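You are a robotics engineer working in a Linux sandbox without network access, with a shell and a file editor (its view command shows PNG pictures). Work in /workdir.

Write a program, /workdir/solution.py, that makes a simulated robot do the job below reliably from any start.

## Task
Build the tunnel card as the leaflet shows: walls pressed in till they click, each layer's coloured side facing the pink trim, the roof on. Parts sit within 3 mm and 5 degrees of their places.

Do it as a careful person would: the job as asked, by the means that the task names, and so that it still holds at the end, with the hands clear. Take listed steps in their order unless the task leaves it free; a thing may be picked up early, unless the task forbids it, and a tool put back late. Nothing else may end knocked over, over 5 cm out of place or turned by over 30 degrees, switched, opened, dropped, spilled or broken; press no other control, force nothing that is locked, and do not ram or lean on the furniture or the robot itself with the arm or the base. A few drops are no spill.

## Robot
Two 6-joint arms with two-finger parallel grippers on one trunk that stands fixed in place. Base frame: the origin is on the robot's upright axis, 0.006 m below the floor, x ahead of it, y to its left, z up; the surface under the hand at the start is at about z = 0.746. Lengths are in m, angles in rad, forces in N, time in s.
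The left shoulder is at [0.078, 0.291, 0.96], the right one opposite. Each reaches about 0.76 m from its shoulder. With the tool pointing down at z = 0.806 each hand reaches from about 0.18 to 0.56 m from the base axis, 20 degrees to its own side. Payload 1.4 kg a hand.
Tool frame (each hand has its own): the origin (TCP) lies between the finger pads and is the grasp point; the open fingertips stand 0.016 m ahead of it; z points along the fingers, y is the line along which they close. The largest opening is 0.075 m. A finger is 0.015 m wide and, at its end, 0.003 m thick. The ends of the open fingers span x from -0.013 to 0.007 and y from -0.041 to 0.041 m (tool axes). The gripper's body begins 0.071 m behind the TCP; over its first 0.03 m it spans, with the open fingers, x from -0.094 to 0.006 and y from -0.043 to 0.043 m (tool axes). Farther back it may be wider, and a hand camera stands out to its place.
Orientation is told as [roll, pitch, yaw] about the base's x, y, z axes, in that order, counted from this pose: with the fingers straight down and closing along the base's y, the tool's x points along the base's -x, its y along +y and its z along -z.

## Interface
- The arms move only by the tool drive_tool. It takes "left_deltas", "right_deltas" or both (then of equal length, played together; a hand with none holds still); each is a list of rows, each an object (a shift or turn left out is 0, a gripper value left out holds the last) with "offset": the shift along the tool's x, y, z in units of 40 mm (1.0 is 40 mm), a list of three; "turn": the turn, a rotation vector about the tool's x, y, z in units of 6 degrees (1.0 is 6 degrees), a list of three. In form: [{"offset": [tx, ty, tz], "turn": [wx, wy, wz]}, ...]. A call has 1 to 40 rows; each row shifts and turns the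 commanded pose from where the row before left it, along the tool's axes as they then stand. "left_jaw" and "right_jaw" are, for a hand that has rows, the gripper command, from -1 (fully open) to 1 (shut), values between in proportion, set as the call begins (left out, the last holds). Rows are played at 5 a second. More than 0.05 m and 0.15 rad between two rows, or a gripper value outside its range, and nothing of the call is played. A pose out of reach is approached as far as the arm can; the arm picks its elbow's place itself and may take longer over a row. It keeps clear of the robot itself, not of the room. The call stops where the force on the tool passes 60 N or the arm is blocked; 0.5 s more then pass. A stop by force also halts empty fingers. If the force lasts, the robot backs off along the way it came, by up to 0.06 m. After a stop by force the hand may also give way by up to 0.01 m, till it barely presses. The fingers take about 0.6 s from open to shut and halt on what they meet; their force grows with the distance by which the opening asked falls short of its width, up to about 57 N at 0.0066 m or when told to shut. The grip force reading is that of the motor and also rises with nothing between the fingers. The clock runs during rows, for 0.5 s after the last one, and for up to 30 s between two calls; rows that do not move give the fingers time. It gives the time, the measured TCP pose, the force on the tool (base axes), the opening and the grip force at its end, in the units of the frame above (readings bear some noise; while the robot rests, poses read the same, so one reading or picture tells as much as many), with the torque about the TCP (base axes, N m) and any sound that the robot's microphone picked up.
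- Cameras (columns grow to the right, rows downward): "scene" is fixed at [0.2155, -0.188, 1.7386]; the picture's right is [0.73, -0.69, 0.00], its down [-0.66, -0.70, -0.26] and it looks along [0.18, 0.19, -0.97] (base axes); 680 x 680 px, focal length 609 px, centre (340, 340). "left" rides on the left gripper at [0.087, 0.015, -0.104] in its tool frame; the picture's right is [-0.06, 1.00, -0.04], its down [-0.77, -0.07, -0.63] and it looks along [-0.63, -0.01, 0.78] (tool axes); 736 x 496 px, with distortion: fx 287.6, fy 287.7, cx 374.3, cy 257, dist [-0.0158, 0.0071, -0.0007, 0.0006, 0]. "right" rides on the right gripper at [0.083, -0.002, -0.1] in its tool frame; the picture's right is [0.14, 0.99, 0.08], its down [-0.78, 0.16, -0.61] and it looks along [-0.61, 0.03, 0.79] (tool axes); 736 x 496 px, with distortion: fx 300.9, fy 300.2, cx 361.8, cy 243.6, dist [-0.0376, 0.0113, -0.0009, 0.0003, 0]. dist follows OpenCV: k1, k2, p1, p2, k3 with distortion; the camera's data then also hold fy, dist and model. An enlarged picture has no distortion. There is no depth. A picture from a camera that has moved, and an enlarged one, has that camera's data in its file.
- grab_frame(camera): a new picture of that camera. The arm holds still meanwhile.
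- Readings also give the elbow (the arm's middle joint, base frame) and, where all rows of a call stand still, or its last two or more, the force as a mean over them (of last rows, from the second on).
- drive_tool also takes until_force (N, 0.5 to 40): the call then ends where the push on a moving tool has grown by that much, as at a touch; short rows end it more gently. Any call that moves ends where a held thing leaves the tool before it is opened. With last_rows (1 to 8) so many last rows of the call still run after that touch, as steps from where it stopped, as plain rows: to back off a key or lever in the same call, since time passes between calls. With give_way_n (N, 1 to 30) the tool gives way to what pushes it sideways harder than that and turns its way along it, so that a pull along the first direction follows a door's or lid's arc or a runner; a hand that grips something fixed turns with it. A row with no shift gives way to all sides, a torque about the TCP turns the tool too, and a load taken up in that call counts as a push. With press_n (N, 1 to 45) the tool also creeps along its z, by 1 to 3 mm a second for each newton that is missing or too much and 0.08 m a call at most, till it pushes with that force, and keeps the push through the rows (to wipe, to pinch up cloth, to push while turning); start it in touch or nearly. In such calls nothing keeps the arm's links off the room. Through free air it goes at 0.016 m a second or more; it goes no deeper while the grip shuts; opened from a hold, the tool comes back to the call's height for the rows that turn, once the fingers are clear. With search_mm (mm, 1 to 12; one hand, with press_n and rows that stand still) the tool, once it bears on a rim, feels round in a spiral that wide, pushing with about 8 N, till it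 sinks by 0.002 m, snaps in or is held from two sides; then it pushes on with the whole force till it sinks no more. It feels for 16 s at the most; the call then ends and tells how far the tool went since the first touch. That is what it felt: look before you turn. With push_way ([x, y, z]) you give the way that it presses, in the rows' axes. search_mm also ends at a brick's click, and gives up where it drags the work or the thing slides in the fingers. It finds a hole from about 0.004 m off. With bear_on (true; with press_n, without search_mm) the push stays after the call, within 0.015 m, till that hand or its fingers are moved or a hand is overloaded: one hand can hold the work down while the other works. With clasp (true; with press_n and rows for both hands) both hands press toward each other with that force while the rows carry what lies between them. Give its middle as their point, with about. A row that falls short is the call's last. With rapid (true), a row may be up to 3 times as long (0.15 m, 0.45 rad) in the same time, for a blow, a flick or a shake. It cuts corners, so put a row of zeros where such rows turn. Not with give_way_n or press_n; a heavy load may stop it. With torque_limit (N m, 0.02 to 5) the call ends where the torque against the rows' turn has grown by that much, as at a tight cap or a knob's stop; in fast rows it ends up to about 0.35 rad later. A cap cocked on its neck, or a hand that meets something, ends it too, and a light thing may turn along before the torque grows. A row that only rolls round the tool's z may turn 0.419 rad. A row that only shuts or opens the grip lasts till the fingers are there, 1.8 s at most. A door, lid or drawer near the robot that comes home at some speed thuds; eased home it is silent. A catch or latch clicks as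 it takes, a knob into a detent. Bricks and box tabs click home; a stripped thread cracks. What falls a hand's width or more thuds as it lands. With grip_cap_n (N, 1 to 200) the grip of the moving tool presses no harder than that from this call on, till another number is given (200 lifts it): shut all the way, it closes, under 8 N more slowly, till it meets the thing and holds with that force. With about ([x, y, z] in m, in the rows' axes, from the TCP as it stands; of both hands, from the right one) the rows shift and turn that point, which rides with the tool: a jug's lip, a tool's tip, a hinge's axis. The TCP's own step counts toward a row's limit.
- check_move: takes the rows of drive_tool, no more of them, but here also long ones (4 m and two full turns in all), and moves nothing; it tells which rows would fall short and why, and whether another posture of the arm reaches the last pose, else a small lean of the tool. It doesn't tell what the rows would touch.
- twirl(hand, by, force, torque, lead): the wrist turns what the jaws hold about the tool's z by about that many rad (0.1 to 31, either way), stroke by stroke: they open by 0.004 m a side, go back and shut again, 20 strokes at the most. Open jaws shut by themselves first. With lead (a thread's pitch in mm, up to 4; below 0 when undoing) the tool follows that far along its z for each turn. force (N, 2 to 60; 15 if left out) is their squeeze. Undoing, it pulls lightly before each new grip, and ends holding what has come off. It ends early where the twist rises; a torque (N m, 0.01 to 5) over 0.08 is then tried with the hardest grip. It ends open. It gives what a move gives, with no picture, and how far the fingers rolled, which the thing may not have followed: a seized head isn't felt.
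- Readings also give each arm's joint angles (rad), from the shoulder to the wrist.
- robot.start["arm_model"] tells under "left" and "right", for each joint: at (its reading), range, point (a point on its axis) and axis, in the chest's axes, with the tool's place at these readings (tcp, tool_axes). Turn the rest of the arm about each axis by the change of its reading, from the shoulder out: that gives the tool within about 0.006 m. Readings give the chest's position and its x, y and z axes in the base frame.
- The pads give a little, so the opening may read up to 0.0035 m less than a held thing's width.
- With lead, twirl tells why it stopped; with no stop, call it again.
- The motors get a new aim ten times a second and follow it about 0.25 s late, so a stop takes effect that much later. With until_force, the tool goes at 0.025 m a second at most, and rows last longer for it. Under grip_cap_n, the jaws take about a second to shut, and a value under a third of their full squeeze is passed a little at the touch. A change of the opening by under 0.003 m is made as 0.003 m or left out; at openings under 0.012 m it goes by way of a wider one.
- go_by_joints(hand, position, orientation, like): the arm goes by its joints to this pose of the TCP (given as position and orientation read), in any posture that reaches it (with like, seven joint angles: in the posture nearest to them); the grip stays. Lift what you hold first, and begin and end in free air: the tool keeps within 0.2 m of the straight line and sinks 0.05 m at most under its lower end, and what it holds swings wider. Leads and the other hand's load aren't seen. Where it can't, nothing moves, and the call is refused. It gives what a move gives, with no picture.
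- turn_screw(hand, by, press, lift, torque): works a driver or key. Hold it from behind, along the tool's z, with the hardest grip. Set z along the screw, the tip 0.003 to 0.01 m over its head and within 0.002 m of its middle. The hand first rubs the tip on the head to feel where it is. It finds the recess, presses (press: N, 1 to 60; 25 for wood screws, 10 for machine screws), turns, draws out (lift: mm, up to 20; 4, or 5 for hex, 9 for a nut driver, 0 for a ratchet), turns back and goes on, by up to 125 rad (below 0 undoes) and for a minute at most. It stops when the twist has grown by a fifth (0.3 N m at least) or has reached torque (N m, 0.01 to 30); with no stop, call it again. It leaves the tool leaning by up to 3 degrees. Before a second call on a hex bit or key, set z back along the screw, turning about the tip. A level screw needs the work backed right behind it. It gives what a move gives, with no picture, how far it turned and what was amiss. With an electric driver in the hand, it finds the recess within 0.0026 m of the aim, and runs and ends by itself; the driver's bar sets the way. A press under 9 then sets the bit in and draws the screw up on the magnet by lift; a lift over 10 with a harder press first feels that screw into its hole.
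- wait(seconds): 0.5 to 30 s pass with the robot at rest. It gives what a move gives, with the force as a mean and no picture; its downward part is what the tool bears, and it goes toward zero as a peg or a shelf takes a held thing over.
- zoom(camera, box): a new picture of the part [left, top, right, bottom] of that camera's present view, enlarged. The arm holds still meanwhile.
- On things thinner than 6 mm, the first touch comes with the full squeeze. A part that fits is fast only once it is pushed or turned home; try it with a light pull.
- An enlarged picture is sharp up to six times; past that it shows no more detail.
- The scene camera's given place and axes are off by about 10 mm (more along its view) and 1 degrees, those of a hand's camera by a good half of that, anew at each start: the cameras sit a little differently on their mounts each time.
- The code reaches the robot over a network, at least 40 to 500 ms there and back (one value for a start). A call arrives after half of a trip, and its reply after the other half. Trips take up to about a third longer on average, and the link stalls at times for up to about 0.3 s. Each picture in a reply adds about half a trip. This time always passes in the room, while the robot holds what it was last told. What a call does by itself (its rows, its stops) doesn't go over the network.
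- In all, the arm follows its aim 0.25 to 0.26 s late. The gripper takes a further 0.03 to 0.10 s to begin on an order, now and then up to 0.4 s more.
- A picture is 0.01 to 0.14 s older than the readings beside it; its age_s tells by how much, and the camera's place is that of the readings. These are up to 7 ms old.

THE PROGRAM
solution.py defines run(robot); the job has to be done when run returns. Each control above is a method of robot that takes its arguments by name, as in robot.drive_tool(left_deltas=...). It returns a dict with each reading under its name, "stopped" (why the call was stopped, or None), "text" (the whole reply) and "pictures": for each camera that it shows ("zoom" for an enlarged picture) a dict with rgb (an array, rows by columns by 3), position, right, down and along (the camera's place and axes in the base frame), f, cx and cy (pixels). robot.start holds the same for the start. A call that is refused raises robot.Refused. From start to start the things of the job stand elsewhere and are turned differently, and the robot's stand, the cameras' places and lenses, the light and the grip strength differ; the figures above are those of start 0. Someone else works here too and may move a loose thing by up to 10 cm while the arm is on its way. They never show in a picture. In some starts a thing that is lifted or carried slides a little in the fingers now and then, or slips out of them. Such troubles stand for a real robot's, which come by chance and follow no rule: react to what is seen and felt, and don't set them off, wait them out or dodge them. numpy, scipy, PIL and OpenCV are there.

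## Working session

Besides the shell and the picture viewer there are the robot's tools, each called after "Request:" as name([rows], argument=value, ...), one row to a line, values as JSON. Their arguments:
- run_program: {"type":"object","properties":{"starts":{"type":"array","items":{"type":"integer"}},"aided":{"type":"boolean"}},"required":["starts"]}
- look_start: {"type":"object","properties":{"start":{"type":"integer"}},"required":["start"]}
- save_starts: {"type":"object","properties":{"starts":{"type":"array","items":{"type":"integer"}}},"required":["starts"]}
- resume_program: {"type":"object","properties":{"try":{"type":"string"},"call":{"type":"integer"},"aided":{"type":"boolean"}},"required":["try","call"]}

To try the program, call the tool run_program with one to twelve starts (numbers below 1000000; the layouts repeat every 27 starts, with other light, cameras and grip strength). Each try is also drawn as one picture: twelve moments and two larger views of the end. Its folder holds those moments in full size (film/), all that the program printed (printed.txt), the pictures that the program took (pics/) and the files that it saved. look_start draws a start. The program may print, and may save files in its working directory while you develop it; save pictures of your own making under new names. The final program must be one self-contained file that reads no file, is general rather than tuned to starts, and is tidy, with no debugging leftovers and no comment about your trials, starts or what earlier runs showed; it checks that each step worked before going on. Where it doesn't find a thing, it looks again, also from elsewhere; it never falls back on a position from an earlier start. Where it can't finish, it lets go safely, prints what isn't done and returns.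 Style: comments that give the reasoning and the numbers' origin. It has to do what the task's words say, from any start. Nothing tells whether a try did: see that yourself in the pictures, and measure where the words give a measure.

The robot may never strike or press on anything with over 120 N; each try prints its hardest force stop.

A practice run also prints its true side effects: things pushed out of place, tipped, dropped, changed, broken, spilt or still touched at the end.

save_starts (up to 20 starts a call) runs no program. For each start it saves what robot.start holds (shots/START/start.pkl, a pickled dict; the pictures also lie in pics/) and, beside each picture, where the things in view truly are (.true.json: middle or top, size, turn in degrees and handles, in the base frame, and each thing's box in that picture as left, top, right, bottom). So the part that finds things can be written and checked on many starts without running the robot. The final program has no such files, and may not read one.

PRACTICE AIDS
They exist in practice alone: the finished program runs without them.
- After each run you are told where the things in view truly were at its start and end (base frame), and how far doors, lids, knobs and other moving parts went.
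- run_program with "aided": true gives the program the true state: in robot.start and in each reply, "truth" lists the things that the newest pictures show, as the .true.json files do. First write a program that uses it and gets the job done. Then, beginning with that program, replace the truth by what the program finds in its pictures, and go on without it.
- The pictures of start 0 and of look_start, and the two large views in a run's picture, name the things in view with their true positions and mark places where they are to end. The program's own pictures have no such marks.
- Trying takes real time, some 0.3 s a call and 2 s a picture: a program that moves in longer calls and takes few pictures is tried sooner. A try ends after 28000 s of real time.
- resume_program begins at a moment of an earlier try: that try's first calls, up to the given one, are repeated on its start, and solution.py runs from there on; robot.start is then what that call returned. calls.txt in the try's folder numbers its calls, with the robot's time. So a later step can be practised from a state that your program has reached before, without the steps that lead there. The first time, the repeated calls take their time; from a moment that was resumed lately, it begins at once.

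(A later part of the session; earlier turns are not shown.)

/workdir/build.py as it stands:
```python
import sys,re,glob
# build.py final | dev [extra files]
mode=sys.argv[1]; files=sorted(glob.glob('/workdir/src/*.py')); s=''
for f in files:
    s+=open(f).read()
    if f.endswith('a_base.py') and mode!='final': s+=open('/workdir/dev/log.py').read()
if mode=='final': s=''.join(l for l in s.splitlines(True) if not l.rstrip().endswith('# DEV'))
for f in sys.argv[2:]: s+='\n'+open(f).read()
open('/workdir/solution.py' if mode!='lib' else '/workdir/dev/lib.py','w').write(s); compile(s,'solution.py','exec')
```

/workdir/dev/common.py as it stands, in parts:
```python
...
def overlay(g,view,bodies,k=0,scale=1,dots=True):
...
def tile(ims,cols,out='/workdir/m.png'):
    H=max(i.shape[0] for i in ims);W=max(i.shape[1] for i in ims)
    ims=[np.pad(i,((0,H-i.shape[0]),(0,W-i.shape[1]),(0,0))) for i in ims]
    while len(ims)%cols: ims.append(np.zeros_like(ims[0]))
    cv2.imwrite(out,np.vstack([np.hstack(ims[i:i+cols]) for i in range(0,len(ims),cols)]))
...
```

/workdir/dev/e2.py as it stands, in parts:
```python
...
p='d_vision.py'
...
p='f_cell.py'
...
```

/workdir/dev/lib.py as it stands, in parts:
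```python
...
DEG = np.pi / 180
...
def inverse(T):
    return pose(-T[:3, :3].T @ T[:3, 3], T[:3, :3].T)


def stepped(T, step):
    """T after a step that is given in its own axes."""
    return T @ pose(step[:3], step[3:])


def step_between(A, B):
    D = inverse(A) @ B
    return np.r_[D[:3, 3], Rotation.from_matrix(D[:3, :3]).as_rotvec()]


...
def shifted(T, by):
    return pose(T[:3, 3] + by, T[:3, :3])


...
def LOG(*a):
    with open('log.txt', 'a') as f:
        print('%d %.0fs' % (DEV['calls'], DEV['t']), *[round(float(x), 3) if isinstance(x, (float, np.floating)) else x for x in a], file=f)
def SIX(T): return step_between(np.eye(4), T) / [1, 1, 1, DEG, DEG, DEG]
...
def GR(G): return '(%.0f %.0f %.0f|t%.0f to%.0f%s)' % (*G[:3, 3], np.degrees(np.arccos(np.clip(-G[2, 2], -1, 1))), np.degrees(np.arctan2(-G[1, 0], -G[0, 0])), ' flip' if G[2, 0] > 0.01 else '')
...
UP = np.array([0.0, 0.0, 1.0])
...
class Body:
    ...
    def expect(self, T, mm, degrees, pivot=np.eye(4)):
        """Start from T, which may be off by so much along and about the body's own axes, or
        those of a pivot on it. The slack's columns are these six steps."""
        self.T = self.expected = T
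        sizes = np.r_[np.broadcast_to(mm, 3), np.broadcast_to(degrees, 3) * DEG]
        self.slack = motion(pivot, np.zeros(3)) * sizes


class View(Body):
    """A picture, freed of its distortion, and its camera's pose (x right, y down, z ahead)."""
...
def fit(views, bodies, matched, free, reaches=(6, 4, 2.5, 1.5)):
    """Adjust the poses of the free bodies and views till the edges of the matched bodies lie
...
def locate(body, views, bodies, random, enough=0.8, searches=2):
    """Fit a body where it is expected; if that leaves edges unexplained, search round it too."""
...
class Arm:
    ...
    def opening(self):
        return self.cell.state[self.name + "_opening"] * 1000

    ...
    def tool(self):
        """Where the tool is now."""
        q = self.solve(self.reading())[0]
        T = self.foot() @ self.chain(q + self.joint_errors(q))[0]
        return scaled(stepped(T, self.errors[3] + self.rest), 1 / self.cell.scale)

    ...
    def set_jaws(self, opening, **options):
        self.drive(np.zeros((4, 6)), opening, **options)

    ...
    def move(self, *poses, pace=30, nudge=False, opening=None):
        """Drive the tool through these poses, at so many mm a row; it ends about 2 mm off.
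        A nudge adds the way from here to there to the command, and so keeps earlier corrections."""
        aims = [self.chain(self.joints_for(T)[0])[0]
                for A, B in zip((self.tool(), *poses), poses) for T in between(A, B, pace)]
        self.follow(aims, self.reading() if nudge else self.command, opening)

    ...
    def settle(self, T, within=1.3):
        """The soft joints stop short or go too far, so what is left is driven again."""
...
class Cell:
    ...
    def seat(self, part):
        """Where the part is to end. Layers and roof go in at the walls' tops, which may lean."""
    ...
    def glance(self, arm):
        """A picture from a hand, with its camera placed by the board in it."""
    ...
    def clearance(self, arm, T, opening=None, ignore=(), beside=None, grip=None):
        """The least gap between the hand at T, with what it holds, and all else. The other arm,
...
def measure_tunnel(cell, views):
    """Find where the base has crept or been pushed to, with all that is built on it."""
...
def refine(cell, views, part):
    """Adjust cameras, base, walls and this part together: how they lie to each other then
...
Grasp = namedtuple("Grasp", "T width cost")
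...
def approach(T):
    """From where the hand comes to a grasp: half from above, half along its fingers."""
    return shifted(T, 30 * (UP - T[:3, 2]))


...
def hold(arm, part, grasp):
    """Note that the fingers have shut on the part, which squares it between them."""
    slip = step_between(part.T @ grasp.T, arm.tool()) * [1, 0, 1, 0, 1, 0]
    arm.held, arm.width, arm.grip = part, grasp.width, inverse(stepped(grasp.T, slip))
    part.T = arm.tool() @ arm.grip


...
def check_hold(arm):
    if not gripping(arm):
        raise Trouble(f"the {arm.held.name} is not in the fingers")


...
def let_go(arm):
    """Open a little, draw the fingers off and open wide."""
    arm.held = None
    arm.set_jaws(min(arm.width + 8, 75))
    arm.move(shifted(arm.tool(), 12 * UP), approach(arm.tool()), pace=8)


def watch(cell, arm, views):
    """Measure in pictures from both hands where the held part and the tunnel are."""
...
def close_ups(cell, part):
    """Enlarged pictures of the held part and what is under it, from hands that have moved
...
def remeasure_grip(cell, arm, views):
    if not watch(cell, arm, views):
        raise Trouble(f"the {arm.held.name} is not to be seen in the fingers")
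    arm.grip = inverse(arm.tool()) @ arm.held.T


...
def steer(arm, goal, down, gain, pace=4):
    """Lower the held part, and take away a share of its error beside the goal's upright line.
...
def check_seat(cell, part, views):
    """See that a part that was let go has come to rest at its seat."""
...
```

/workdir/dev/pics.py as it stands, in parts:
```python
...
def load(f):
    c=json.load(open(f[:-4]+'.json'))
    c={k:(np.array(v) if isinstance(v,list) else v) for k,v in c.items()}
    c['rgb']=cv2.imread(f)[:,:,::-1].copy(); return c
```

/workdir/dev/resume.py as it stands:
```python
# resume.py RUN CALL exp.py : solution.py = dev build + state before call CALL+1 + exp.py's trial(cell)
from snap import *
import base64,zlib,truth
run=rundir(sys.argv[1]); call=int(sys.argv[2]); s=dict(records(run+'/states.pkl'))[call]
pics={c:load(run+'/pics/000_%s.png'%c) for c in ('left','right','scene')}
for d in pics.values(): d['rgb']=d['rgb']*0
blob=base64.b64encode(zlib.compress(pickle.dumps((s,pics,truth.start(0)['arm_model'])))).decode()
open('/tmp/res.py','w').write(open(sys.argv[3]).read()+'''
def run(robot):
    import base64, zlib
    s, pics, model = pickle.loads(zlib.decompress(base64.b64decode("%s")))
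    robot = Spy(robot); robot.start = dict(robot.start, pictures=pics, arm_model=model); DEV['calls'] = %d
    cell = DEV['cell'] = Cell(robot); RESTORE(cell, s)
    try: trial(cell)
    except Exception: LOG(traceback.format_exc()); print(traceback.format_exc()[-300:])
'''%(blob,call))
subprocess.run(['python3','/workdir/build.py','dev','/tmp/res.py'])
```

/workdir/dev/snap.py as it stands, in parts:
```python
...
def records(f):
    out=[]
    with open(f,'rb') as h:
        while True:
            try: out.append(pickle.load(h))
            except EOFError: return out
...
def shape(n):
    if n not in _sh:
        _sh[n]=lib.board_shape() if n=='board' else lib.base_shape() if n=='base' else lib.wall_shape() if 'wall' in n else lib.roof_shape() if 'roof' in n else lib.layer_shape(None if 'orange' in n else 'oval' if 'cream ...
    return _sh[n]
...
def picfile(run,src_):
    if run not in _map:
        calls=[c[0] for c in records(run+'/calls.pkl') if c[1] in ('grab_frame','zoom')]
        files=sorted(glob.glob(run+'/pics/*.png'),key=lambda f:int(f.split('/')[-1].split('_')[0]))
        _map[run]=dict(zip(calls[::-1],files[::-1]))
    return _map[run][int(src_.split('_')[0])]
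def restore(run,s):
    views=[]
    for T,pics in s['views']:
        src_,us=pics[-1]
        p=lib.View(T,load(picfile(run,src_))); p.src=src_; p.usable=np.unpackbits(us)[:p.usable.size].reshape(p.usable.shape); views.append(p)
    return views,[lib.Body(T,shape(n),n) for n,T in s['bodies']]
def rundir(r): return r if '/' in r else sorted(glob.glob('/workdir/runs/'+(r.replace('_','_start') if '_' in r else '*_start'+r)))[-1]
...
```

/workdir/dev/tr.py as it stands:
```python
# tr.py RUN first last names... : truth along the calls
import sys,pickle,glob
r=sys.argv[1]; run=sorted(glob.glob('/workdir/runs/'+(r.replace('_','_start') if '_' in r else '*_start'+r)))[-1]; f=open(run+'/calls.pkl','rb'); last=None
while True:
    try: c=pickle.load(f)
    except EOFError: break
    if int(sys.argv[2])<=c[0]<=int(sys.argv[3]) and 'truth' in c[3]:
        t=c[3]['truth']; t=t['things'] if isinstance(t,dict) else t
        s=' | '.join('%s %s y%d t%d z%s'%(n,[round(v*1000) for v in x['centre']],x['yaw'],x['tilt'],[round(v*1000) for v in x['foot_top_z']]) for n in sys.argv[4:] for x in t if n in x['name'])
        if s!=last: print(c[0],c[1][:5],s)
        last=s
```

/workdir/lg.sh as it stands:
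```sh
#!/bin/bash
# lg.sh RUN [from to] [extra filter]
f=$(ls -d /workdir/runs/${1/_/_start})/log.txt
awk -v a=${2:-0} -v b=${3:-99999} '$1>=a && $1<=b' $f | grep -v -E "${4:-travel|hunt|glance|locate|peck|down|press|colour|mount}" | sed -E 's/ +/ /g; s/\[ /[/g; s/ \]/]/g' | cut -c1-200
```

View /workdir/m.png

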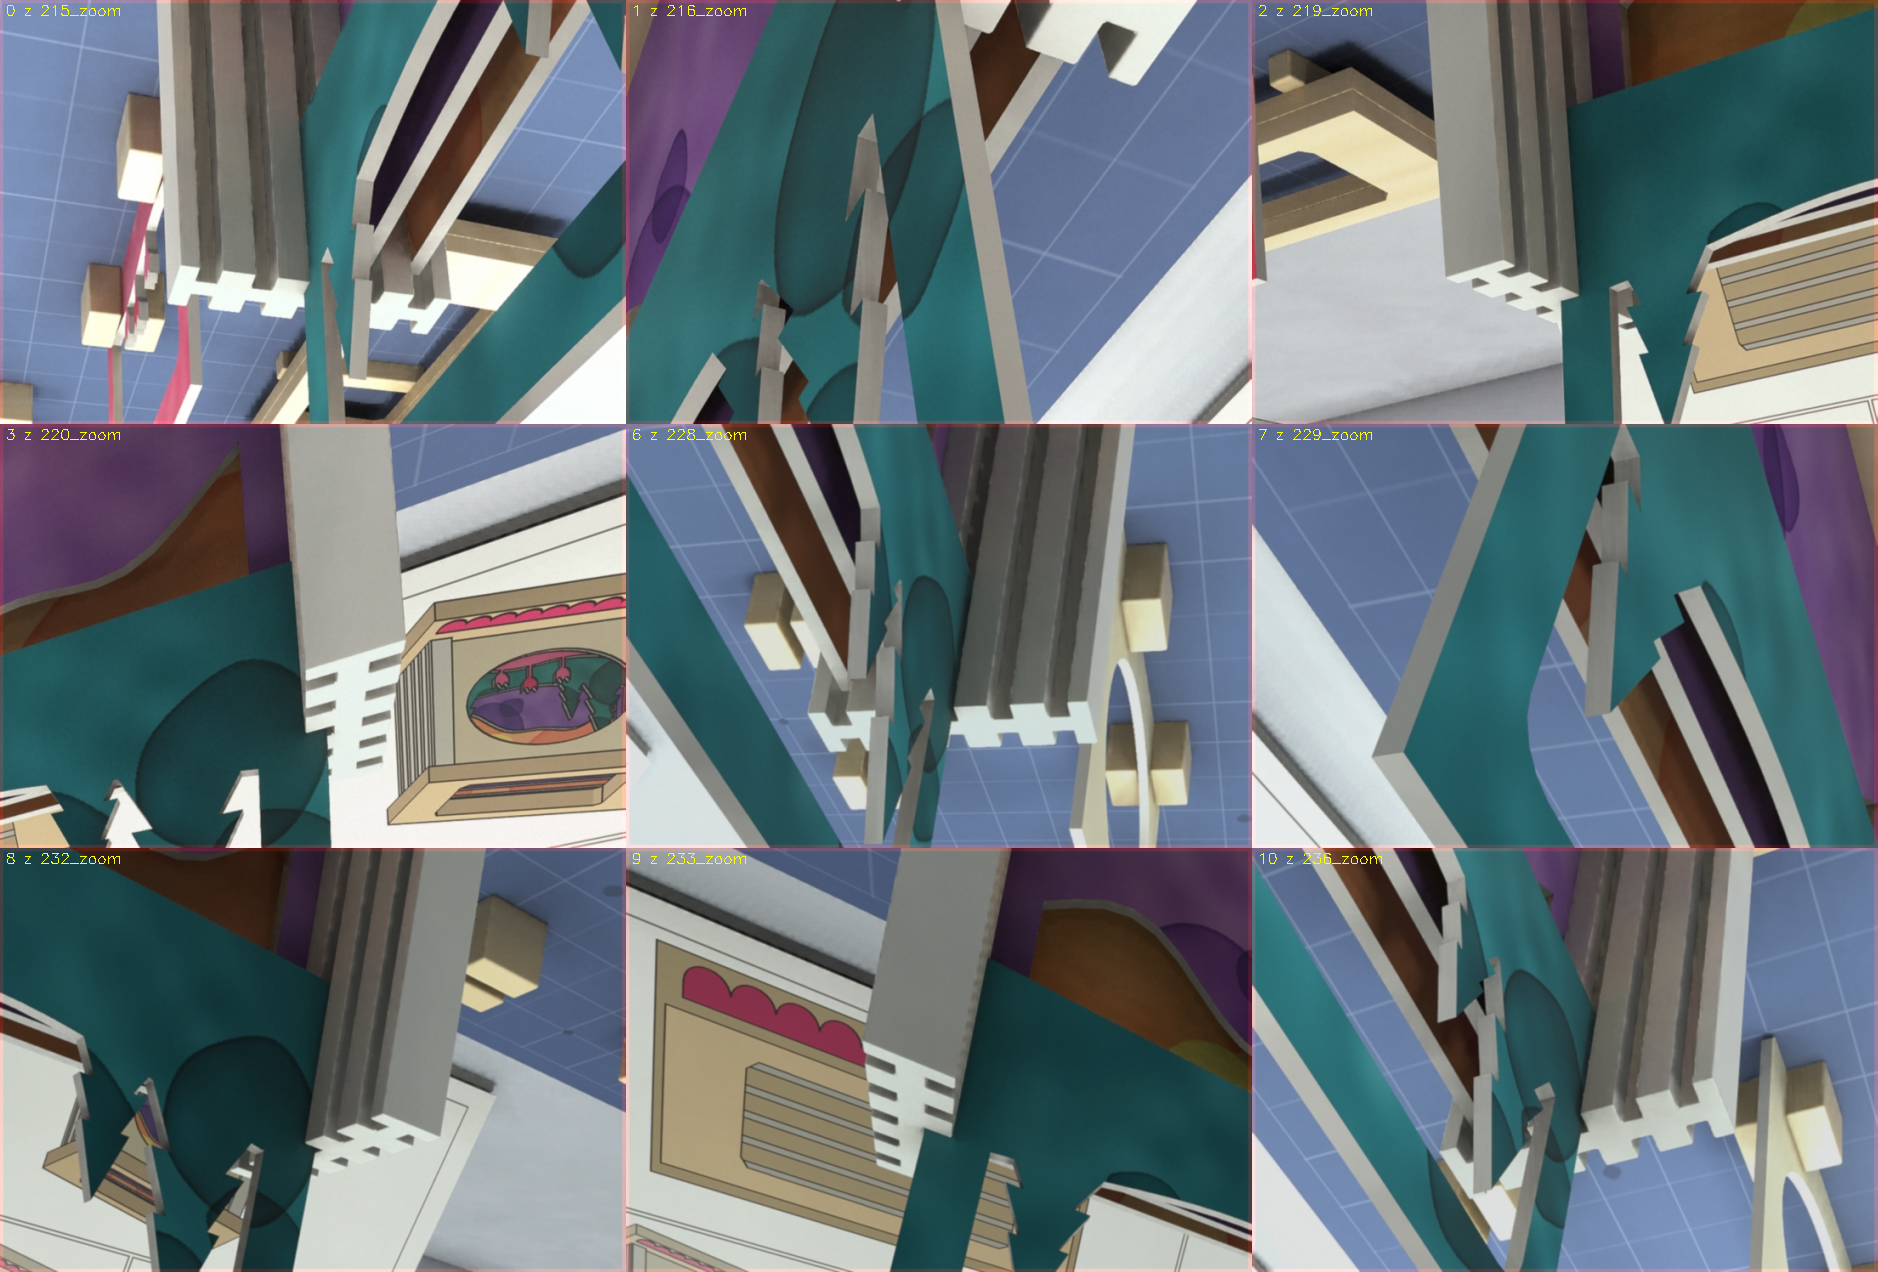

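```bash
cd /workdir/dev && cat > x2.py <<'E'
def tz(cell, part):
    t = cell.state.get('truth', []); t = t['things'] if isinstance(t, dict) else t
    return [([round(v * 1000) for v in x['centre']], x['tilt']) for x in t if part.name[:4] in x['name'] and 'layer' in x['name']]
def trial(cell):
    part = next(p for p in cell.parts if not p.placed)
    arm = min(cell.arms, key=lambda a: a.opening())
    T = part.T @ inverse(arm.grip)
    arm.move(approach(T), opening=20); arm.move(T, pace=6); arm.settle(T); LOG('at', tz(cell, part))
    for k in range(2):
        arm.set_jaws(0, grip_cap_n=200); LOG('shut', tz(cell, part), arm.opening())
        arm.set_jaws(11); LOG('open', tz(cell, part))
    arm.set_jaws(0); hold(arm, part, Grasp(inverse(arm.grip), 3, 0))
    check_hold(arm)
    goal = cell.seat(part)
    for k in range(10):
        off = steer(arm, goal, 2.5, 0.5); LOG('down', off / [1, 1, 1, DEG, DEG, DEG], cell.state[arm.name + '_force'], tz(cell, part))
        if abs(off[0]) > 3: break
E
OMP_NUM_THREADS=1 python3 resume.py 018_0 210 x2.py
```

```text
(no output)
```

Request:
resume_program(try="runs/018_start0", call=210, aided=true)

```text
start 0: the program ran to its end; ended at 336 s after 10 calls; force stops 0; side effects: tunnel tree is still touched; picture: runs/022_start0/film.png
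truly, at the start (base frame, m): orange sky layer middle [0.38, -0.215, 0.797], turned -94.0 degrees; purple hill layer middle [0.57, 0.143, 0.79], turned -94.0 degrees; teal tree layer middle [0.4, 0.155, 0.793], turned -94.0 degrees; pink tulip layer middle [0.461, -0.22, 0.796], turned -94.0 degrees; cream window layer middle [0.483, 0.149, 0.798], turned -94.0 degrees; tunnel card roof middle [0.549, -0.272, 0.767], turned 83.0 degrees; white grooved wall middle [0.511, 0.269, 0.805], turned 86.0 degrees; white grooved wall middle [0.409, -0.339, 0.805], turned 86.0 degrees; tunnel card base middle [0.472, -0.036, 0.76], turned -94.0 degrees; blue project board middle [0.47, -0.036, 0.759], turned -94.0 degrees
truly, at the end (base frame, m): orange sky layer middle [0.5, -0.036, 0.81], turned -93.0 degrees; purple hill layer middle [0.49, -0.035, 0.803], turned -93.0 degrees; teal tree layer middle [0.484, -0.034, 0.87], turned -94.0 degrees; pink tulip layer middle [0.461, -0.22, 0.796], turned -94.0 degrees; cream window layer middle [0.483, 0.149, 0.798], turned -94.0 degrees; tunnel card roof middle [0.549, -0.272, 0.767], turned 83.0 degrees; white grooved wall middle [0.484, 0.026, 0.809], turned 87.0 degrees; white grooved wall middle [0.477, -0.096, 0.81], turned 87.0 degrees; tunnel card base middle [0.473, -0.035, 0.76], turned -93.0 degrees; blue project board middle [0.47, -0.036, 0.759], turned -94.0 degrees; tunnel card leaflet middle [0.754, -0.031, 0.879], turned -92.0 degrees
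```

```bash
cd /workdir && ./lg.sh 022_0 0 999 'travel|locate'
```

```text
213 325s at [([480, -36, 870], 2)]
214 327s shut [([480, -36, 870], 2)] 2.1
215 329s open [([480, -36, 870], 2)]
216 330s shut [([481, -36, 870], 3)] 2.4
217 332s open [([481, -36, 870], 2)]
219 335s down [1.92 -0.03 64.99 0.78 -0.28 -0.29] [-6.8, -3.0, 1.6] [([482, -36, 870], 6)]
220 336s down [5.86 1.97 64.4 0.61 -1.37 -0.36] [4.6, -2.1, 5.9] [([484, -34, 870], 12)]
```

```bash
cd /workdir/dev && cat > xh.py <<'E'
def tz(cell, part):
    t = cell.state.get('truth', []); t = t['things'] if isinstance(t, dict) else t
    return [([round(v * 1000) for v in x['centre']], x['tilt']) for x in t if part.name[:4] in x['name'] and 'layer' in x['name']]
E
cat xh.py - > x2.py <<'E'
def trial(cell):
    part = next(p for p in cell.parts if not p.placed)
    arm = min(cell.arms, key=lambda a: a.opening())
    T = part.T @ inverse(arm.grip)
    arm.move(approach(T), opening=20); arm.move(T, pace=6); arm.settle(T); LOG('at', tz(cell, part))
    arm.set_jaws(0); hold(arm, part, Grasp(inverse(arm.grip), 3, 0))
    for bias in ((0,0,0,0,0,0), (0,1,0,0,0,0), (0,-1,0,0,0,0), (1.5,0,0,0,0,0), (-1.5,0,0,0,0,0), (0,0,0,0,0,1), (0,0,0,0,0,-1), (0,0,0,0,0,0)):
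        goal = stepped(cell.seat(part), np.array(bias) * [1, 1, 1, DEG, DEG, DEG])
        arm.move(shifted(goal, 73 * UP) @ inverse(arm.grip), pace=4)
        remeasure_grip(cell, arm, close_ups(cell, part))
        goal = stepped(cell.seat(part), np.array(bias) * [1, 1, 1, DEG, DEG, DEG])
        LOG('bias', bias)
        for k in range(8):
            off = steer(arm, goal, 2, 0.5); LOG('down', SIX(inverse(cell.seat(part)) @ part.T), cell.state[arm.name + '_force'][2], tz(cell, part))
            if abs(off[0]) > 3: break
E
OMP_NUM_THREADS=1 python3 resume.py 018_0 210 x2.py
```

```text
(no output)
```

Request:
resume_program(try="runs/018_start0", call=210, aided=true)

```text
start 0: the program ran to its end; ended at 351 s after 29 calls; force stops 0; side effects: tunnel tree is still touched; picture: runs/023_start0/film.png
truly, at the start (base frame, m): orange sky layer middle [0.38, -0.215, 0.797], turned -94.0 degrees; purple hill layer middle [0.57, 0.143, 0.79], turned -94.0 degrees; teal tree layer middle [0.4, 0.155, 0.793], turned -94.0 degrees; pink tulip layer middle [0.461, -0.22, 0.796], turned -94.0 degrees; cream window layer middle [0.483, 0.149, 0.798], turned -94.0 degrees; tunnel card roof middle [0.549, -0.272, 0.767], turned 83.0 degrees; white grooved wall middle [0.511, 0.269, 0.805], turned 86.0 degrees; white grooved wall middle [0.409, -0.339, 0.805], turned 86.0 degrees; tunnel card base middle [0.472, -0.036, 0.76], turned -94.0 degrees; blue project board middle [0.47, -0.036, 0.759], turned -94.0 degrees
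truly, at the end (base frame, m): orange sky layer middle [0.506, -0.038, 0.815], turned -94.0 degrees; purple hill layer middle [0.497, -0.037, 0.807], turned -94.0 degrees; teal tree layer middle [0.483, -0.036, 0.875], turned -94.0 degrees; pink tulip layer middle [0.461, -0.22, 0.796], turned -94.0 degrees; cream window layer middle [0.483, 0.149, 0.798], turned -94.0 degrees; tunnel card roof middle [0.549, -0.272, 0.767], turned 83.0 degrees; white grooved wall middle [0.491, 0.024, 0.809], turned 86.0 degrees; white grooved wall middle [0.482, -0.098, 0.809], turned 86.0 degrees; tunnel card base middle [0.479, -0.036, 0.76], turned -94.0 degrees; blue project board middle [0.47, -0.036, 0.759], turned -94.0 degrees; tunnel card leaflet middle [0.754, -0.031, 0.879], turned -92.0 degrees
^^^^^^^^^^^^^^^^^
  File "solution.py", line 1328, in watch
    measure_tunnel(cell, list(views.values()))
    ~~~~~~~~~~~~~~^^^^^^^^^^^^^^^^^^^^^^^^^^^^
  File "solution.py", line 1123, in measure_tunnel
    raise Trouble("the base is not to be seen")
<run_path>.Trouble: the base is not to be seen
```

```bash
cd /workdir && ./lg.sh 023_0 0 999 'travel|locate' | cut -d' ' -f3- | sed -E 's/([0-9]\.[0-9])[0-9]/\1/g; s/[][(),]//g'
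```

```text
at 480 -36 870 2
watch teal layer 0.86 -0.1 0.8 -25.1 0.6 0.0 -0.4 slid -0.7 3.5 -0.9 1. 0.2 0.2 base -0.1 1.4 0.8
bias 0 0 0 0 0 0
down 0.5 0.7 70.6 0.5 0.0 -0.2 -0.9 480 -35 874 1
down 1.3 1.3 70.1 0.5 0.1 -0.1 -0.4 481 -35 874 2
down 3.4 1.1 69.9 0.6 -0.2 -0.1 4.6 482 -35 874 6
watch teal layer 0.97 0.5 0.8 -24.8 0.0 -1.0 -0.2 slid 1.2 -0.0 0.1 0.0 -1.2 -0.6 base 0.5 0.8 0.2
bias 0 1 0 0 0 0
down 1.1 1.2 71.2 -0.2 -0.8 -0.2 0.3 481 -34 874 1
down 3.1 1.0 70.6 0.0 -0.8 -0.2 1.9 482 -34 874 5
watch teal layer 0.99 0.7 0.6 -24.8 -0.1 -0.6 -0.1 slid 0.3 -0.1 -0.0 -0.0 -0.3 -0.1 base 0.8 0.4 0.0
bias 0 -1 0 0 0 0
down 0.8 -0.5 72.1 -0.3 -0.3 -0.2 1.2 481 -35 874 1
down -0.3 -1.2 70.0 -0.1 -0.1 -0.0 2.1 479 -35 873 1
down -1.1 -1.5 67.3 -0.2 0.0 0.0 -1.1 479 -35 870 2
down -0.3 -1.6 66.9 -0.2 -0.0 -0.0 1.5 479 -35 870 1
down 0.3 -1.1 64.7 -0.3 -0.1 -0.1 1.7 480 -35 868 0
down -1.1 -1.0 61.5 0.3 0.3 0.0 2.2 479 -35 865 1
down -0.5 0.6 61.1 0.5 0.1 0.2 5.6 481 -35 865 1
down 1.5 1.2 60.4 0.8 -0.3 0.1 5.0 482 -35 865 4
hunt tunnel 0.24 0.26 0.6 -3.3 0.2 -0.2 -0.2 -0.5
hunt tunnel 0.27 0.28 8.8 -10.7 0.3 -0.0 0.2 5.9
hunt tunnel 0.27 0.28 1.1 -28.5 2.1 -0.2 -0.6 -0.4
hunt tunnel 0.25 0.26 -5.3 -2.2 -0.4 0.1 -0.2 -6.0
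Traceback most recent call last:
```

```bash
cd /workdir/dev && python3 tr.py 023_0 226 250 teal orange purple base wall | sed -E 's/ y-?[0-9]+//g' | cut -c1-260; OMP_NUM_THREADS=1 python3 snap.py 023_0;  OMP_NUM_THREADS=1 python3 snap.py 023_0 2 3 -raw
```

```text
226 drive teal [481, -35, 874] t1 z[822, 927] | orange [499, -38, 809] t0 z[765, 853] | purple [490, -37, 802] t0 z[747, 857] | base [473, -35, 760] t0 z[754, 765] | wall [485, 25, 809] t0 z[758, 860] | wall [476, -97, 809] t0 z[758, 860]
227 zoom teal [481, -35, 874] t1 z[822, 927] | orange [499, -38, 809] t0 z[765, 853] | purple [489, -37, 802] t0 z[747, 857] | base [473, -35, 760] t0 z[754, 765] | wall [485, 25, 809] t0 z[758, 860] | wall [476, -97, 809] t0 z[758, 860]
230 drive teal [479, -35, 873] t1 z[821, 925] | orange [499, -38, 809] t0 z[765, 853] | purple [489, -37, 802] t0 z[747, 857] | base [473, -35, 760] t0 z[754, 765] | wall [485, 25, 809] t0 z[758, 860] | wall [476, -97, 809] t0 z[758, 860]
231 drive teal [479, -35, 870] t2 z[818, 923] | orange [499, -38, 809] t0 z[765, 853] | purple [489, -37, 802] t0 z[747, 857] | base [473, -35, 760] t0 z[754, 765] | wall [485, 25, 809] t0 z[758, 860] | wall [476, -97, 809] t0 z[758, 860]
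232 drive teal [479, -35, 870] t1 z[817, 922] | orange [499, -38, 809] t0 z[765, 853] | purple [489, -37, 802] t0 z[747, 857] | base [473, -35, 760] t0 z[754, 765] | wall [485, 25, 809] t0 z[758, 860] | wall [476, -97, 809] t0 z[758, 860]
233 drive teal [480, -35, 868] t0 z[815, 920] | orange [499, -38, 809] t0 z[765, 853] | purple [489, -37, 802] t0 z[747, 857] | base [473, -35, 760] t0 z[754, 765] | wall [485, 25, 809] t0 z[758, 860] | wall [476, -97, 809] t0 z[758, 860]
234 drive teal [479, -35, 865] t1 z[813, 917] | orange [499, -38, 809] t0 z[765, 853] | purple [489, -37, 802] t0 z[747, 857] | base [473, -35, 760] t0 z[754, 765] | wall [485, 25, 809] t0 z[758, 860] | wall [476, -97, 809] t0 z[758, 860]
235 drive teal [481, -35, 865] t1 z[813, 917] | orange [499, -38, 809] t0 z[765, 853] | purple [489, -37, 802] t0 z[747, 857] | base [473, -35, 760] t0 z[754, 766] | wall [485, 25, 809] t0 z[758, 860] | wall [476, -97, 809] t0 z[758, 860]
236 drive teal [482, -35, 865] t4 z[812, 917] | orange [499, -37, 809] t0 z[765, 853] | purple [490, -37, 802] t0 z[747, 857] | base [473, -35, 760] t0 z[754, 765] | wall [485, 26, 809] t0 z[758, 860] | wall [476, -97, 809] t0 z[758, 860]
237 drive teal [482, -36, 875] t3 z[823, 927] | orange [503, -40, 821] t4 z[777, 865] | purple [494, -39, 813] t4 z[758, 867] | base [480, -37, 770] t4 z[761, 778] | wall [490, 24, 819] t4 z[766, 872] | wall [480, -99, 819] t4 z[767, 872]
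238 zoom teal [483, -36, 875] t4 z[823, 927] | orange [505, -40, 821] t5 z[777, 865] | purple [496, -39, 813] t5 z[759, 868] | base [483, -37, 769] t5 z[760, 779] | wall [491, 24, 819] t5 z[766, 872] | wall [482, -99, 819] t5 z[766, 873]
239 zoom teal [481, -36, 875] t1 z[823, 927] | orange [500, -39, 820] t2 z[776, 864] | purple [491, -38, 812] t2 z[758, 867] | base [475, -37, 770] t2 z[762, 777] | wall [487, 24, 819] t2 z[767, 871] | wall [477, -98, 819] t2 z[768, 871]
[(0, 'watch teal layer', 217), (1, 'watch teal layer', 223), (2, 'watch teal layer', 228), (3, 'no tunnel', 239)]
```

View /workdir/m.png

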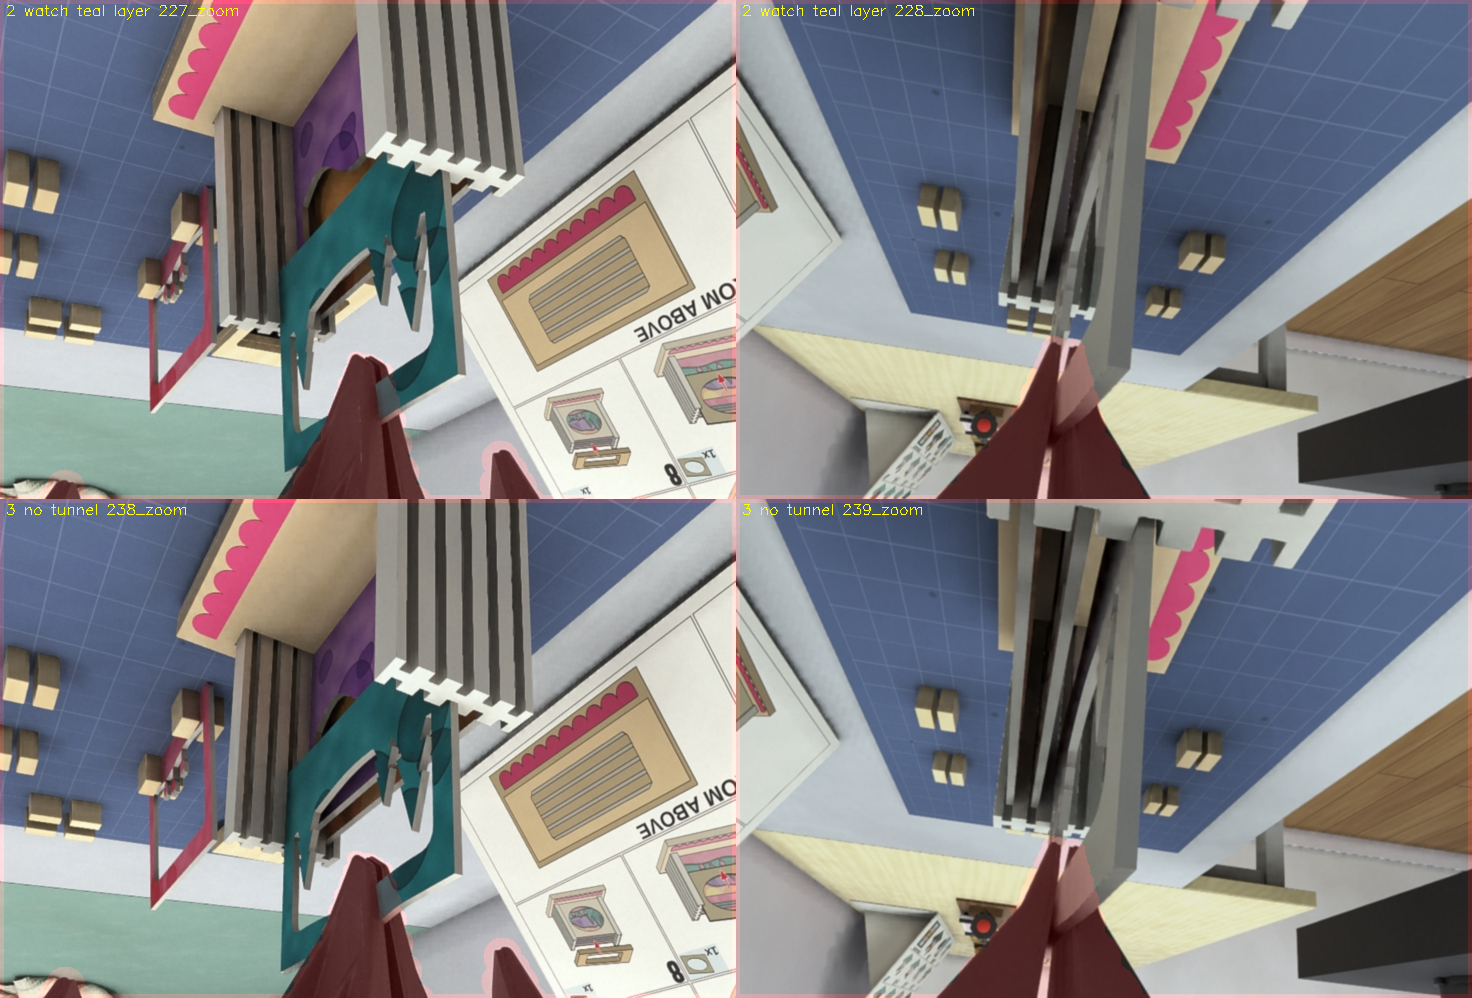

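```bash
cd /workdir && ls runs/023_start0/film; cat runs/023_start0/calls.txt | tail -4; python3 -c "
import cv2
im=cv2.imread('runs/023_start0/film.png'); print(im.shape); h=im.shape[0]; cv2.imwrite('m.png',im[int(h*0.55):])"
```

```text
00_320s.png
01_320s.png
02_320s.png
03_337s.png
04_337s.png
05_337s.png
06_337s.png
07_337s.png
08_337s.png
09_351s.png
10_351s.png
11_351s.png
236 349.0 s drive_tool
237 350.7 s drive_tool
238 350.9 s zoom
239 351.2 s zoom
(1000, 1280, 3)
```

View /workdir/m.png

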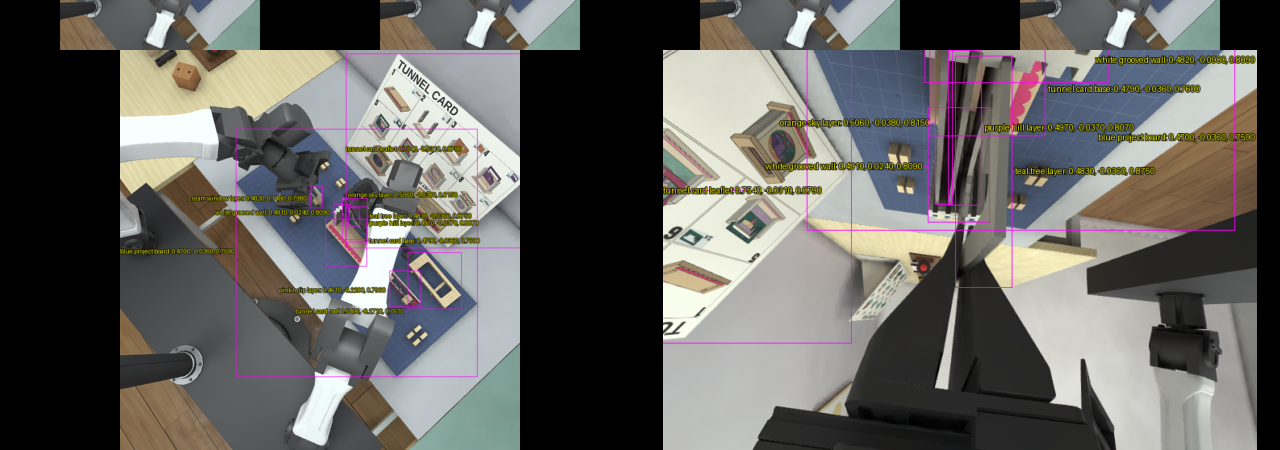

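```bash
cd /workdir/dev && cat > t2.py <<'E'
from snap import *
from lib import *
run=rundir('021_0'); S=records(run+'/snaps.pkl'); views=[]
for s in S:
    v,bodies=restore(run,s); views+=v
C=records(run+'/calls.pkl')
for s in S[::2]:
    v=View(s['views'][0][0],load(picfile(run,'%d_'%(s['call']-1)))); views.append(v)
B={b.name:b for b in bodies}
names=['base','left wall','right wall','teal layer','orange layer','purple layer']
for it in range(2):
    for n in names: B[n].expect(B[n].T,2,2)
    for v in views: v.expect(v.T,0.5,0.2)
    r=fit(views,bodies,[B['board']]+[B[n] for n in names],views+[B[n] for n in names],(8,5,3,2))
for n in names: print(n,round(r[B[n]],2),SIX(inverse(B['base'].T)@B[n].T))
ims=[]
for j in (0,2,3,6,8,9):
    im=overlay(g,views[j],bodies,-1,0.85); ims.append(im)
tile(ims,3)
E
OMP_NUM_THREADS=1 python3 t2.py
```

```text
base 0.91 [0. 0. 0. 0. 0. 0.]
left wall 0.85 [10.27 63.29  3.71 -0.01  0.33 -0.32]
right wall 0.89 [ 10.16 -63.18   3.97  -0.25   0.26  -0.27]
teal layer 0.98 [10.96  0.85 77.36  1.88 -0.27 -0.57]
orange layer 0.82 [28.87 -0.62 10.98 -0.41  1.1  -0.35]
purple layer 0.9 [19.79 -0.   11.85 -0.24  0.36  0.11]
```

View /workdir/m.png

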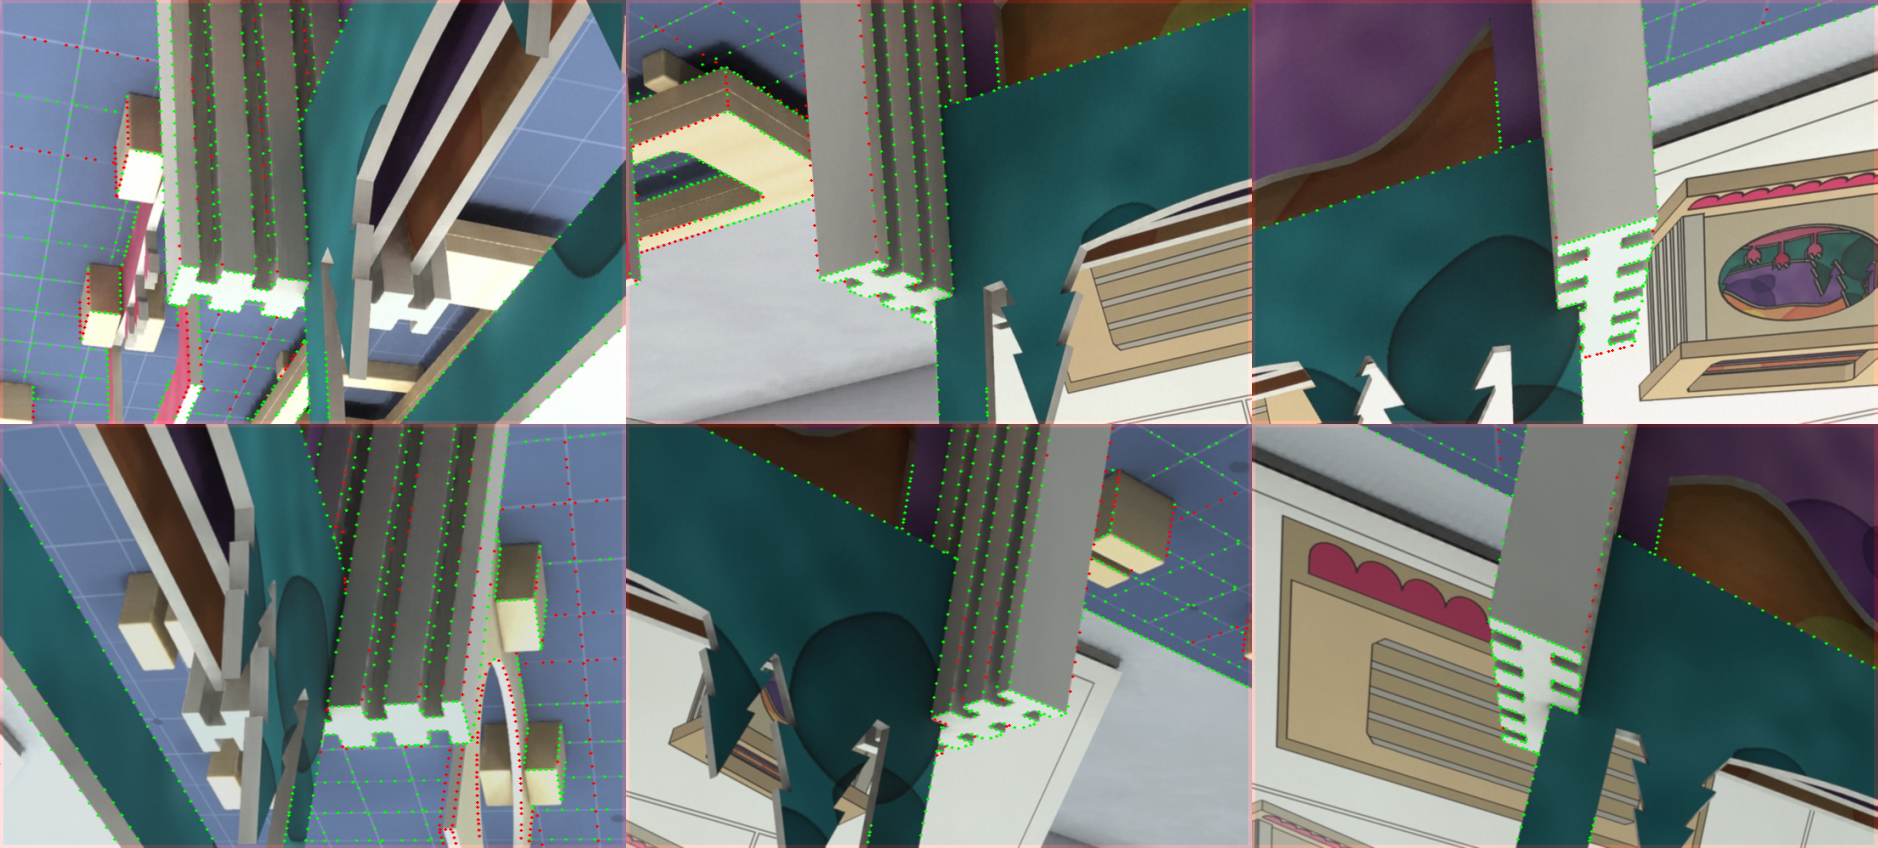

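```bash
cd /workdir/dev && cat xh.py - > x2.py <<'E'
def trial(cell):
    part = next(p for p in cell.parts if not p.placed)
    arm = min(cell.arms, key=lambda a: a.opening())
    LOG(GR(inverse(arm.grip)))
    T = part.T @ inverse(arm.grip)
    h = next(h for h in range(60) if cell.clearance(arm, shifted(T, h * UP), 0) > 0)
    arm.move(shifted(T, (h + 10) * UP), opening=0); arm.settle(shifted(T, (h + 4) * UP)); LOG('at', h, tz(cell, part))
    for k in range(7):
        arm.move(shifted(T, (h + 2 - 2 * k) * UP), pace=3)
        LOG('push', 2 - 2 * k, (arm.tool() - T)[:3, 3] - h * UP, cell.state[arm.name + '_force'][2], tz(cell, part))
    arm.move(shifted(T, (h + 20) * UP), pace=3); LOG('up', tz(cell, part))
E
OMP_NUM_THREADS=1 python3 resume.py 018_0 210 x2.py; cat > ../sl.sh <<'E'
#!/bin/bash
/workdir/lg.sh $1 ${2:-0} ${3:-9999} "${4:-travel|locate}" | cut -d' ' -f1,3- | sed -E 's/([0-9]\.[0-9])[0-9]( |$|\])/\1\2/g; s/[][(),]//g'
E
chmod +x ../sl.sh
```

```text
(no output)
```

Request:
resume_program(try="runs/018_start0", call=210, aided=true)

```text
start 0: the program ran to its end; ended at 337 s after 13 calls; force stops 0; side effects: none; picture: runs/024_start0/film.png
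truly, at the start (base frame, m): orange sky layer middle [0.38, -0.215, 0.797], turned -94.0 degrees; purple hill layer middle [0.57, 0.143, 0.79], turned -94.0 degrees; teal tree layer middle [0.4, 0.155, 0.793], turned -94.0 degrees; pink tulip layer middle [0.461, -0.22, 0.796], turned -94.0 degrees; cream window layer middle [0.483, 0.149, 0.798], turned -94.0 degrees; tunnel card roof middle [0.549, -0.272, 0.767], turned 83.0 degrees; white grooved wall middle [0.511, 0.269, 0.805], turned 86.0 degrees; white grooved wall middle [0.409, -0.339, 0.805], turned 86.0 degrees; tunnel card base middle [0.472, -0.036, 0.76], turned -94.0 degrees; blue project board middle [0.47, -0.036, 0.759], turned -94.0 degrees
truly, at the end (base frame, m): orange sky layer middle [0.499, -0.037, 0.809], turned -94.0 degrees; purple hill layer middle [0.489, -0.036, 0.802], turned -94.0 degrees; teal tree layer middle [0.48, -0.035, 0.87], turned -94.0 degrees; pink tulip layer middle [0.461, -0.22, 0.796], turned -94.0 degrees; cream window layer middle [0.483, 0.149, 0.798], turned -94.0 degrees; tunnel card roof middle [0.549, -0.272, 0.767], turned 83.0 degrees; white grooved wall middle [0.484, 0.025, 0.809], turned 86.0 degrees; white grooved wall middle [0.476, -0.097, 0.809], turned 86.0 degrees; tunnel card base middle [0.472, -0.036, 0.76], turned -94.0 degrees; blue project board middle [0.47, -0.036, 0.759], turned -94.0 degrees; tunnel card leaflet middle [0.754, -0.031, 0.879], turned -92.0 degrees
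```

```bash
cd /workdir && ./sl.sh 024_0; cd dev; OMP_NUM_THREADS=1 python3 resume.py 018_7 304 x2.py
```

```text
210 0 -1 81|t38 to90
215 at 26 480 -36 870 2
216 push 2 -0.8 -0.2 1.8 -1.2 480 -36 870 2
217 push 0 0.4 -0.2 -0.4 2.9 482 -36 869 8
218 push -2 0.4 -0.0 -1.0 2.9 482 -36 869 10
219 push -4 0.3 0.1 -2.7 3.5 484 -36 869 15
220 push -6 -1.7 0.3 -5.9 3.2 490 -36 870 19
221 push -8 -1.4 -0.0 -7.2 1.7 492 -36 870 20
222 push -10 -1.1 0.2 -9.2 0.2 493 -36 870 20
223 up 480 -35 870 2
```

Request:
resume_program(try="runs/018_start7", call=304, aided=true)

```text
start 7: the program ran to its end; ended at 468 s after 10 calls; force stops 0; side effects: none; picture: runs/025_start7/film.png
truly, at the start (base frame, m): orange sky layer middle [0.37, -0.33, 0.791], turned -93.0 degrees; purple hill layer middle [0.549, 0.024, 0.784], turned -93.0 degrees; teal tree layer middle [0.383, 0.031, 0.786], turned -93.0 degrees; pink tulip layer middle [0.452, -0.334, 0.79], turned -93.0 degrees; cream window layer middle [0.463, 0.027, 0.792], turned -93.0 degrees; tunnel card roof middle [0.536, -0.366, 0.762], turned -93.0 degrees; white grooved wall middle [0.502, 0.145, 0.798], turned 88.0 degrees; white grooved wall middle [0.392, -0.427, 0.798], turned 88.0 degrees; tunnel card base middle [0.457, -0.153, 0.754], turned -93.0 degrees; blue project board middle [0.456, -0.153, 0.753], turned -93.0 degrees; beech feed block middle [0.437, 0.585, 0.768], turned -133.0 degrees; black hand wheel middle [0.565, 0.603, 0.785], turned -92.0 degrees; black bearing clamp middle [0.435, 0.71, 0.749], turned -89.0 degrees; silver bearing block middle [0.437, 0.76, 0.761], turned -92.0 degrees; tunnel card leaflet middle [0.733, -0.152, 0.873], turned -95.0 degrees
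truly, at the end (base frame, m): orange sky layer middle [0.485, -0.151, 0.802], turned -93.0 degrees; purple hill layer middle [0.476, -0.151, 0.795], turned -93.0 degrees; teal tree layer middle [0.467, -0.151, 0.798], turned -93.0 degrees; pink tulip layer middle [0.459, -0.151, 0.856], turned -93.0 degrees; cream window layer middle [0.462, 0.027, 0.792], turned -93.0 degrees; tunnel card roof middle [0.536, -0.366, 0.762], turned -93.0 degrees; white grooved wall middle [0.47, -0.091, 0.802], turned 88.0 degrees; white grooved wall middle [0.465, -0.211, 0.802], turned 88.0 degrees; tunnel card base middle [0.46, -0.15, 0.754], turned -92.0 degrees; blue project board middle [0.456, -0.153, 0.753], turned -93.0 degrees; tunnel card leaflet middle [0.733, -0.152, 0.873], turned -95.0 degrees
```

```bash
cd /workdir && ./sl.sh 025_7
```

```text
304 0 -0 81|t14 to90
306 at 27 458 -151 866 2
307 push 2 0.8 2.3 2.1 0.2 458 -151 866 2
308 push 0 1.0 1.1 0.0 1.5 458 -151 866 3
309 push -2 0.2 1.3 -3.5 1.2 459 -151 862 2
310 push -4 -0.2 1.0 -6.0 2.2 459 -151 859 3
311 push -6 0.5 1.0 -7.1 3.1 459 -151 859 2
312 push -8 0.2 1.2 -9.2 -1.0 459 -151 857 3
313 push -10 0.6 1.5 -10.4 1.8 459 -151 856 2
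314 up 459 -151 856 2
```

```bash
cd /workdir/dev && cat xh.py - > x2.py <<'E'
def trial(cell):
    part = next(p for p in cell.parts if not p.placed)
    arm = min(cell.arms, key=lambda a: a.opening()); G = inverse(arm.grip)
    for k in range(4):
        views = close_ups(cell, part); measure_tunnel(cell, list(views.values()))
        part.expect(part.T, (0.5, 1.5, 4), (1.5, 1, 0.5)); locate(part, list(views.values()), cell.bodies(), cell.random); f = refine(cell, list(views.values()), part)
        off = step_between(cell.seat(part), part.T); LOG('seen', f, SIX(inverse(cell.seat(part)) @ part.T))
        T = part.T @ G
        arm.move(approach(T), opening=20); arm.move(T, pace=6); arm.settle(T)
        arm.set_jaws(0); hold(arm, part, Grasp(G, 3, 0)); LOG('held', tz(cell, part))
        goal = stepped(cell.seat(part), np.array([0, -0.3 * off[1], off[2], -0.3 * off[3], 0, 0]))
        for _ in range(2):
            arm.move(goal @ inverse(arm.grip), pace=3, nudge=True); LOG('level', SIX(inverse(cell.seat(part)) @ part.T), tz(cell, part))
        watch(cell, arm, close_ups(cell, part))
        let_go(arm); LOG('let go', tz(cell, part))
        try: return check_seat(cell, part, [cell.glance(each) for each in cell.arms])
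        except Trouble: pass
E
OMP_NUM_THREADS=1 python3 resume.py 018_0 210 x2.py; grep -l . ../runs/01[34]*/log.txt | xargs grep -i -c "down"
```

```text
../runs/013_start0/log.txt:0
../runs/013_start1/log.txt:6
../runs/014_start0/log.txt:25
../runs/014_start16/log.txt:0
../runs/014_start2/log.txt:12
../runs/014_start7/log.txt:16
```

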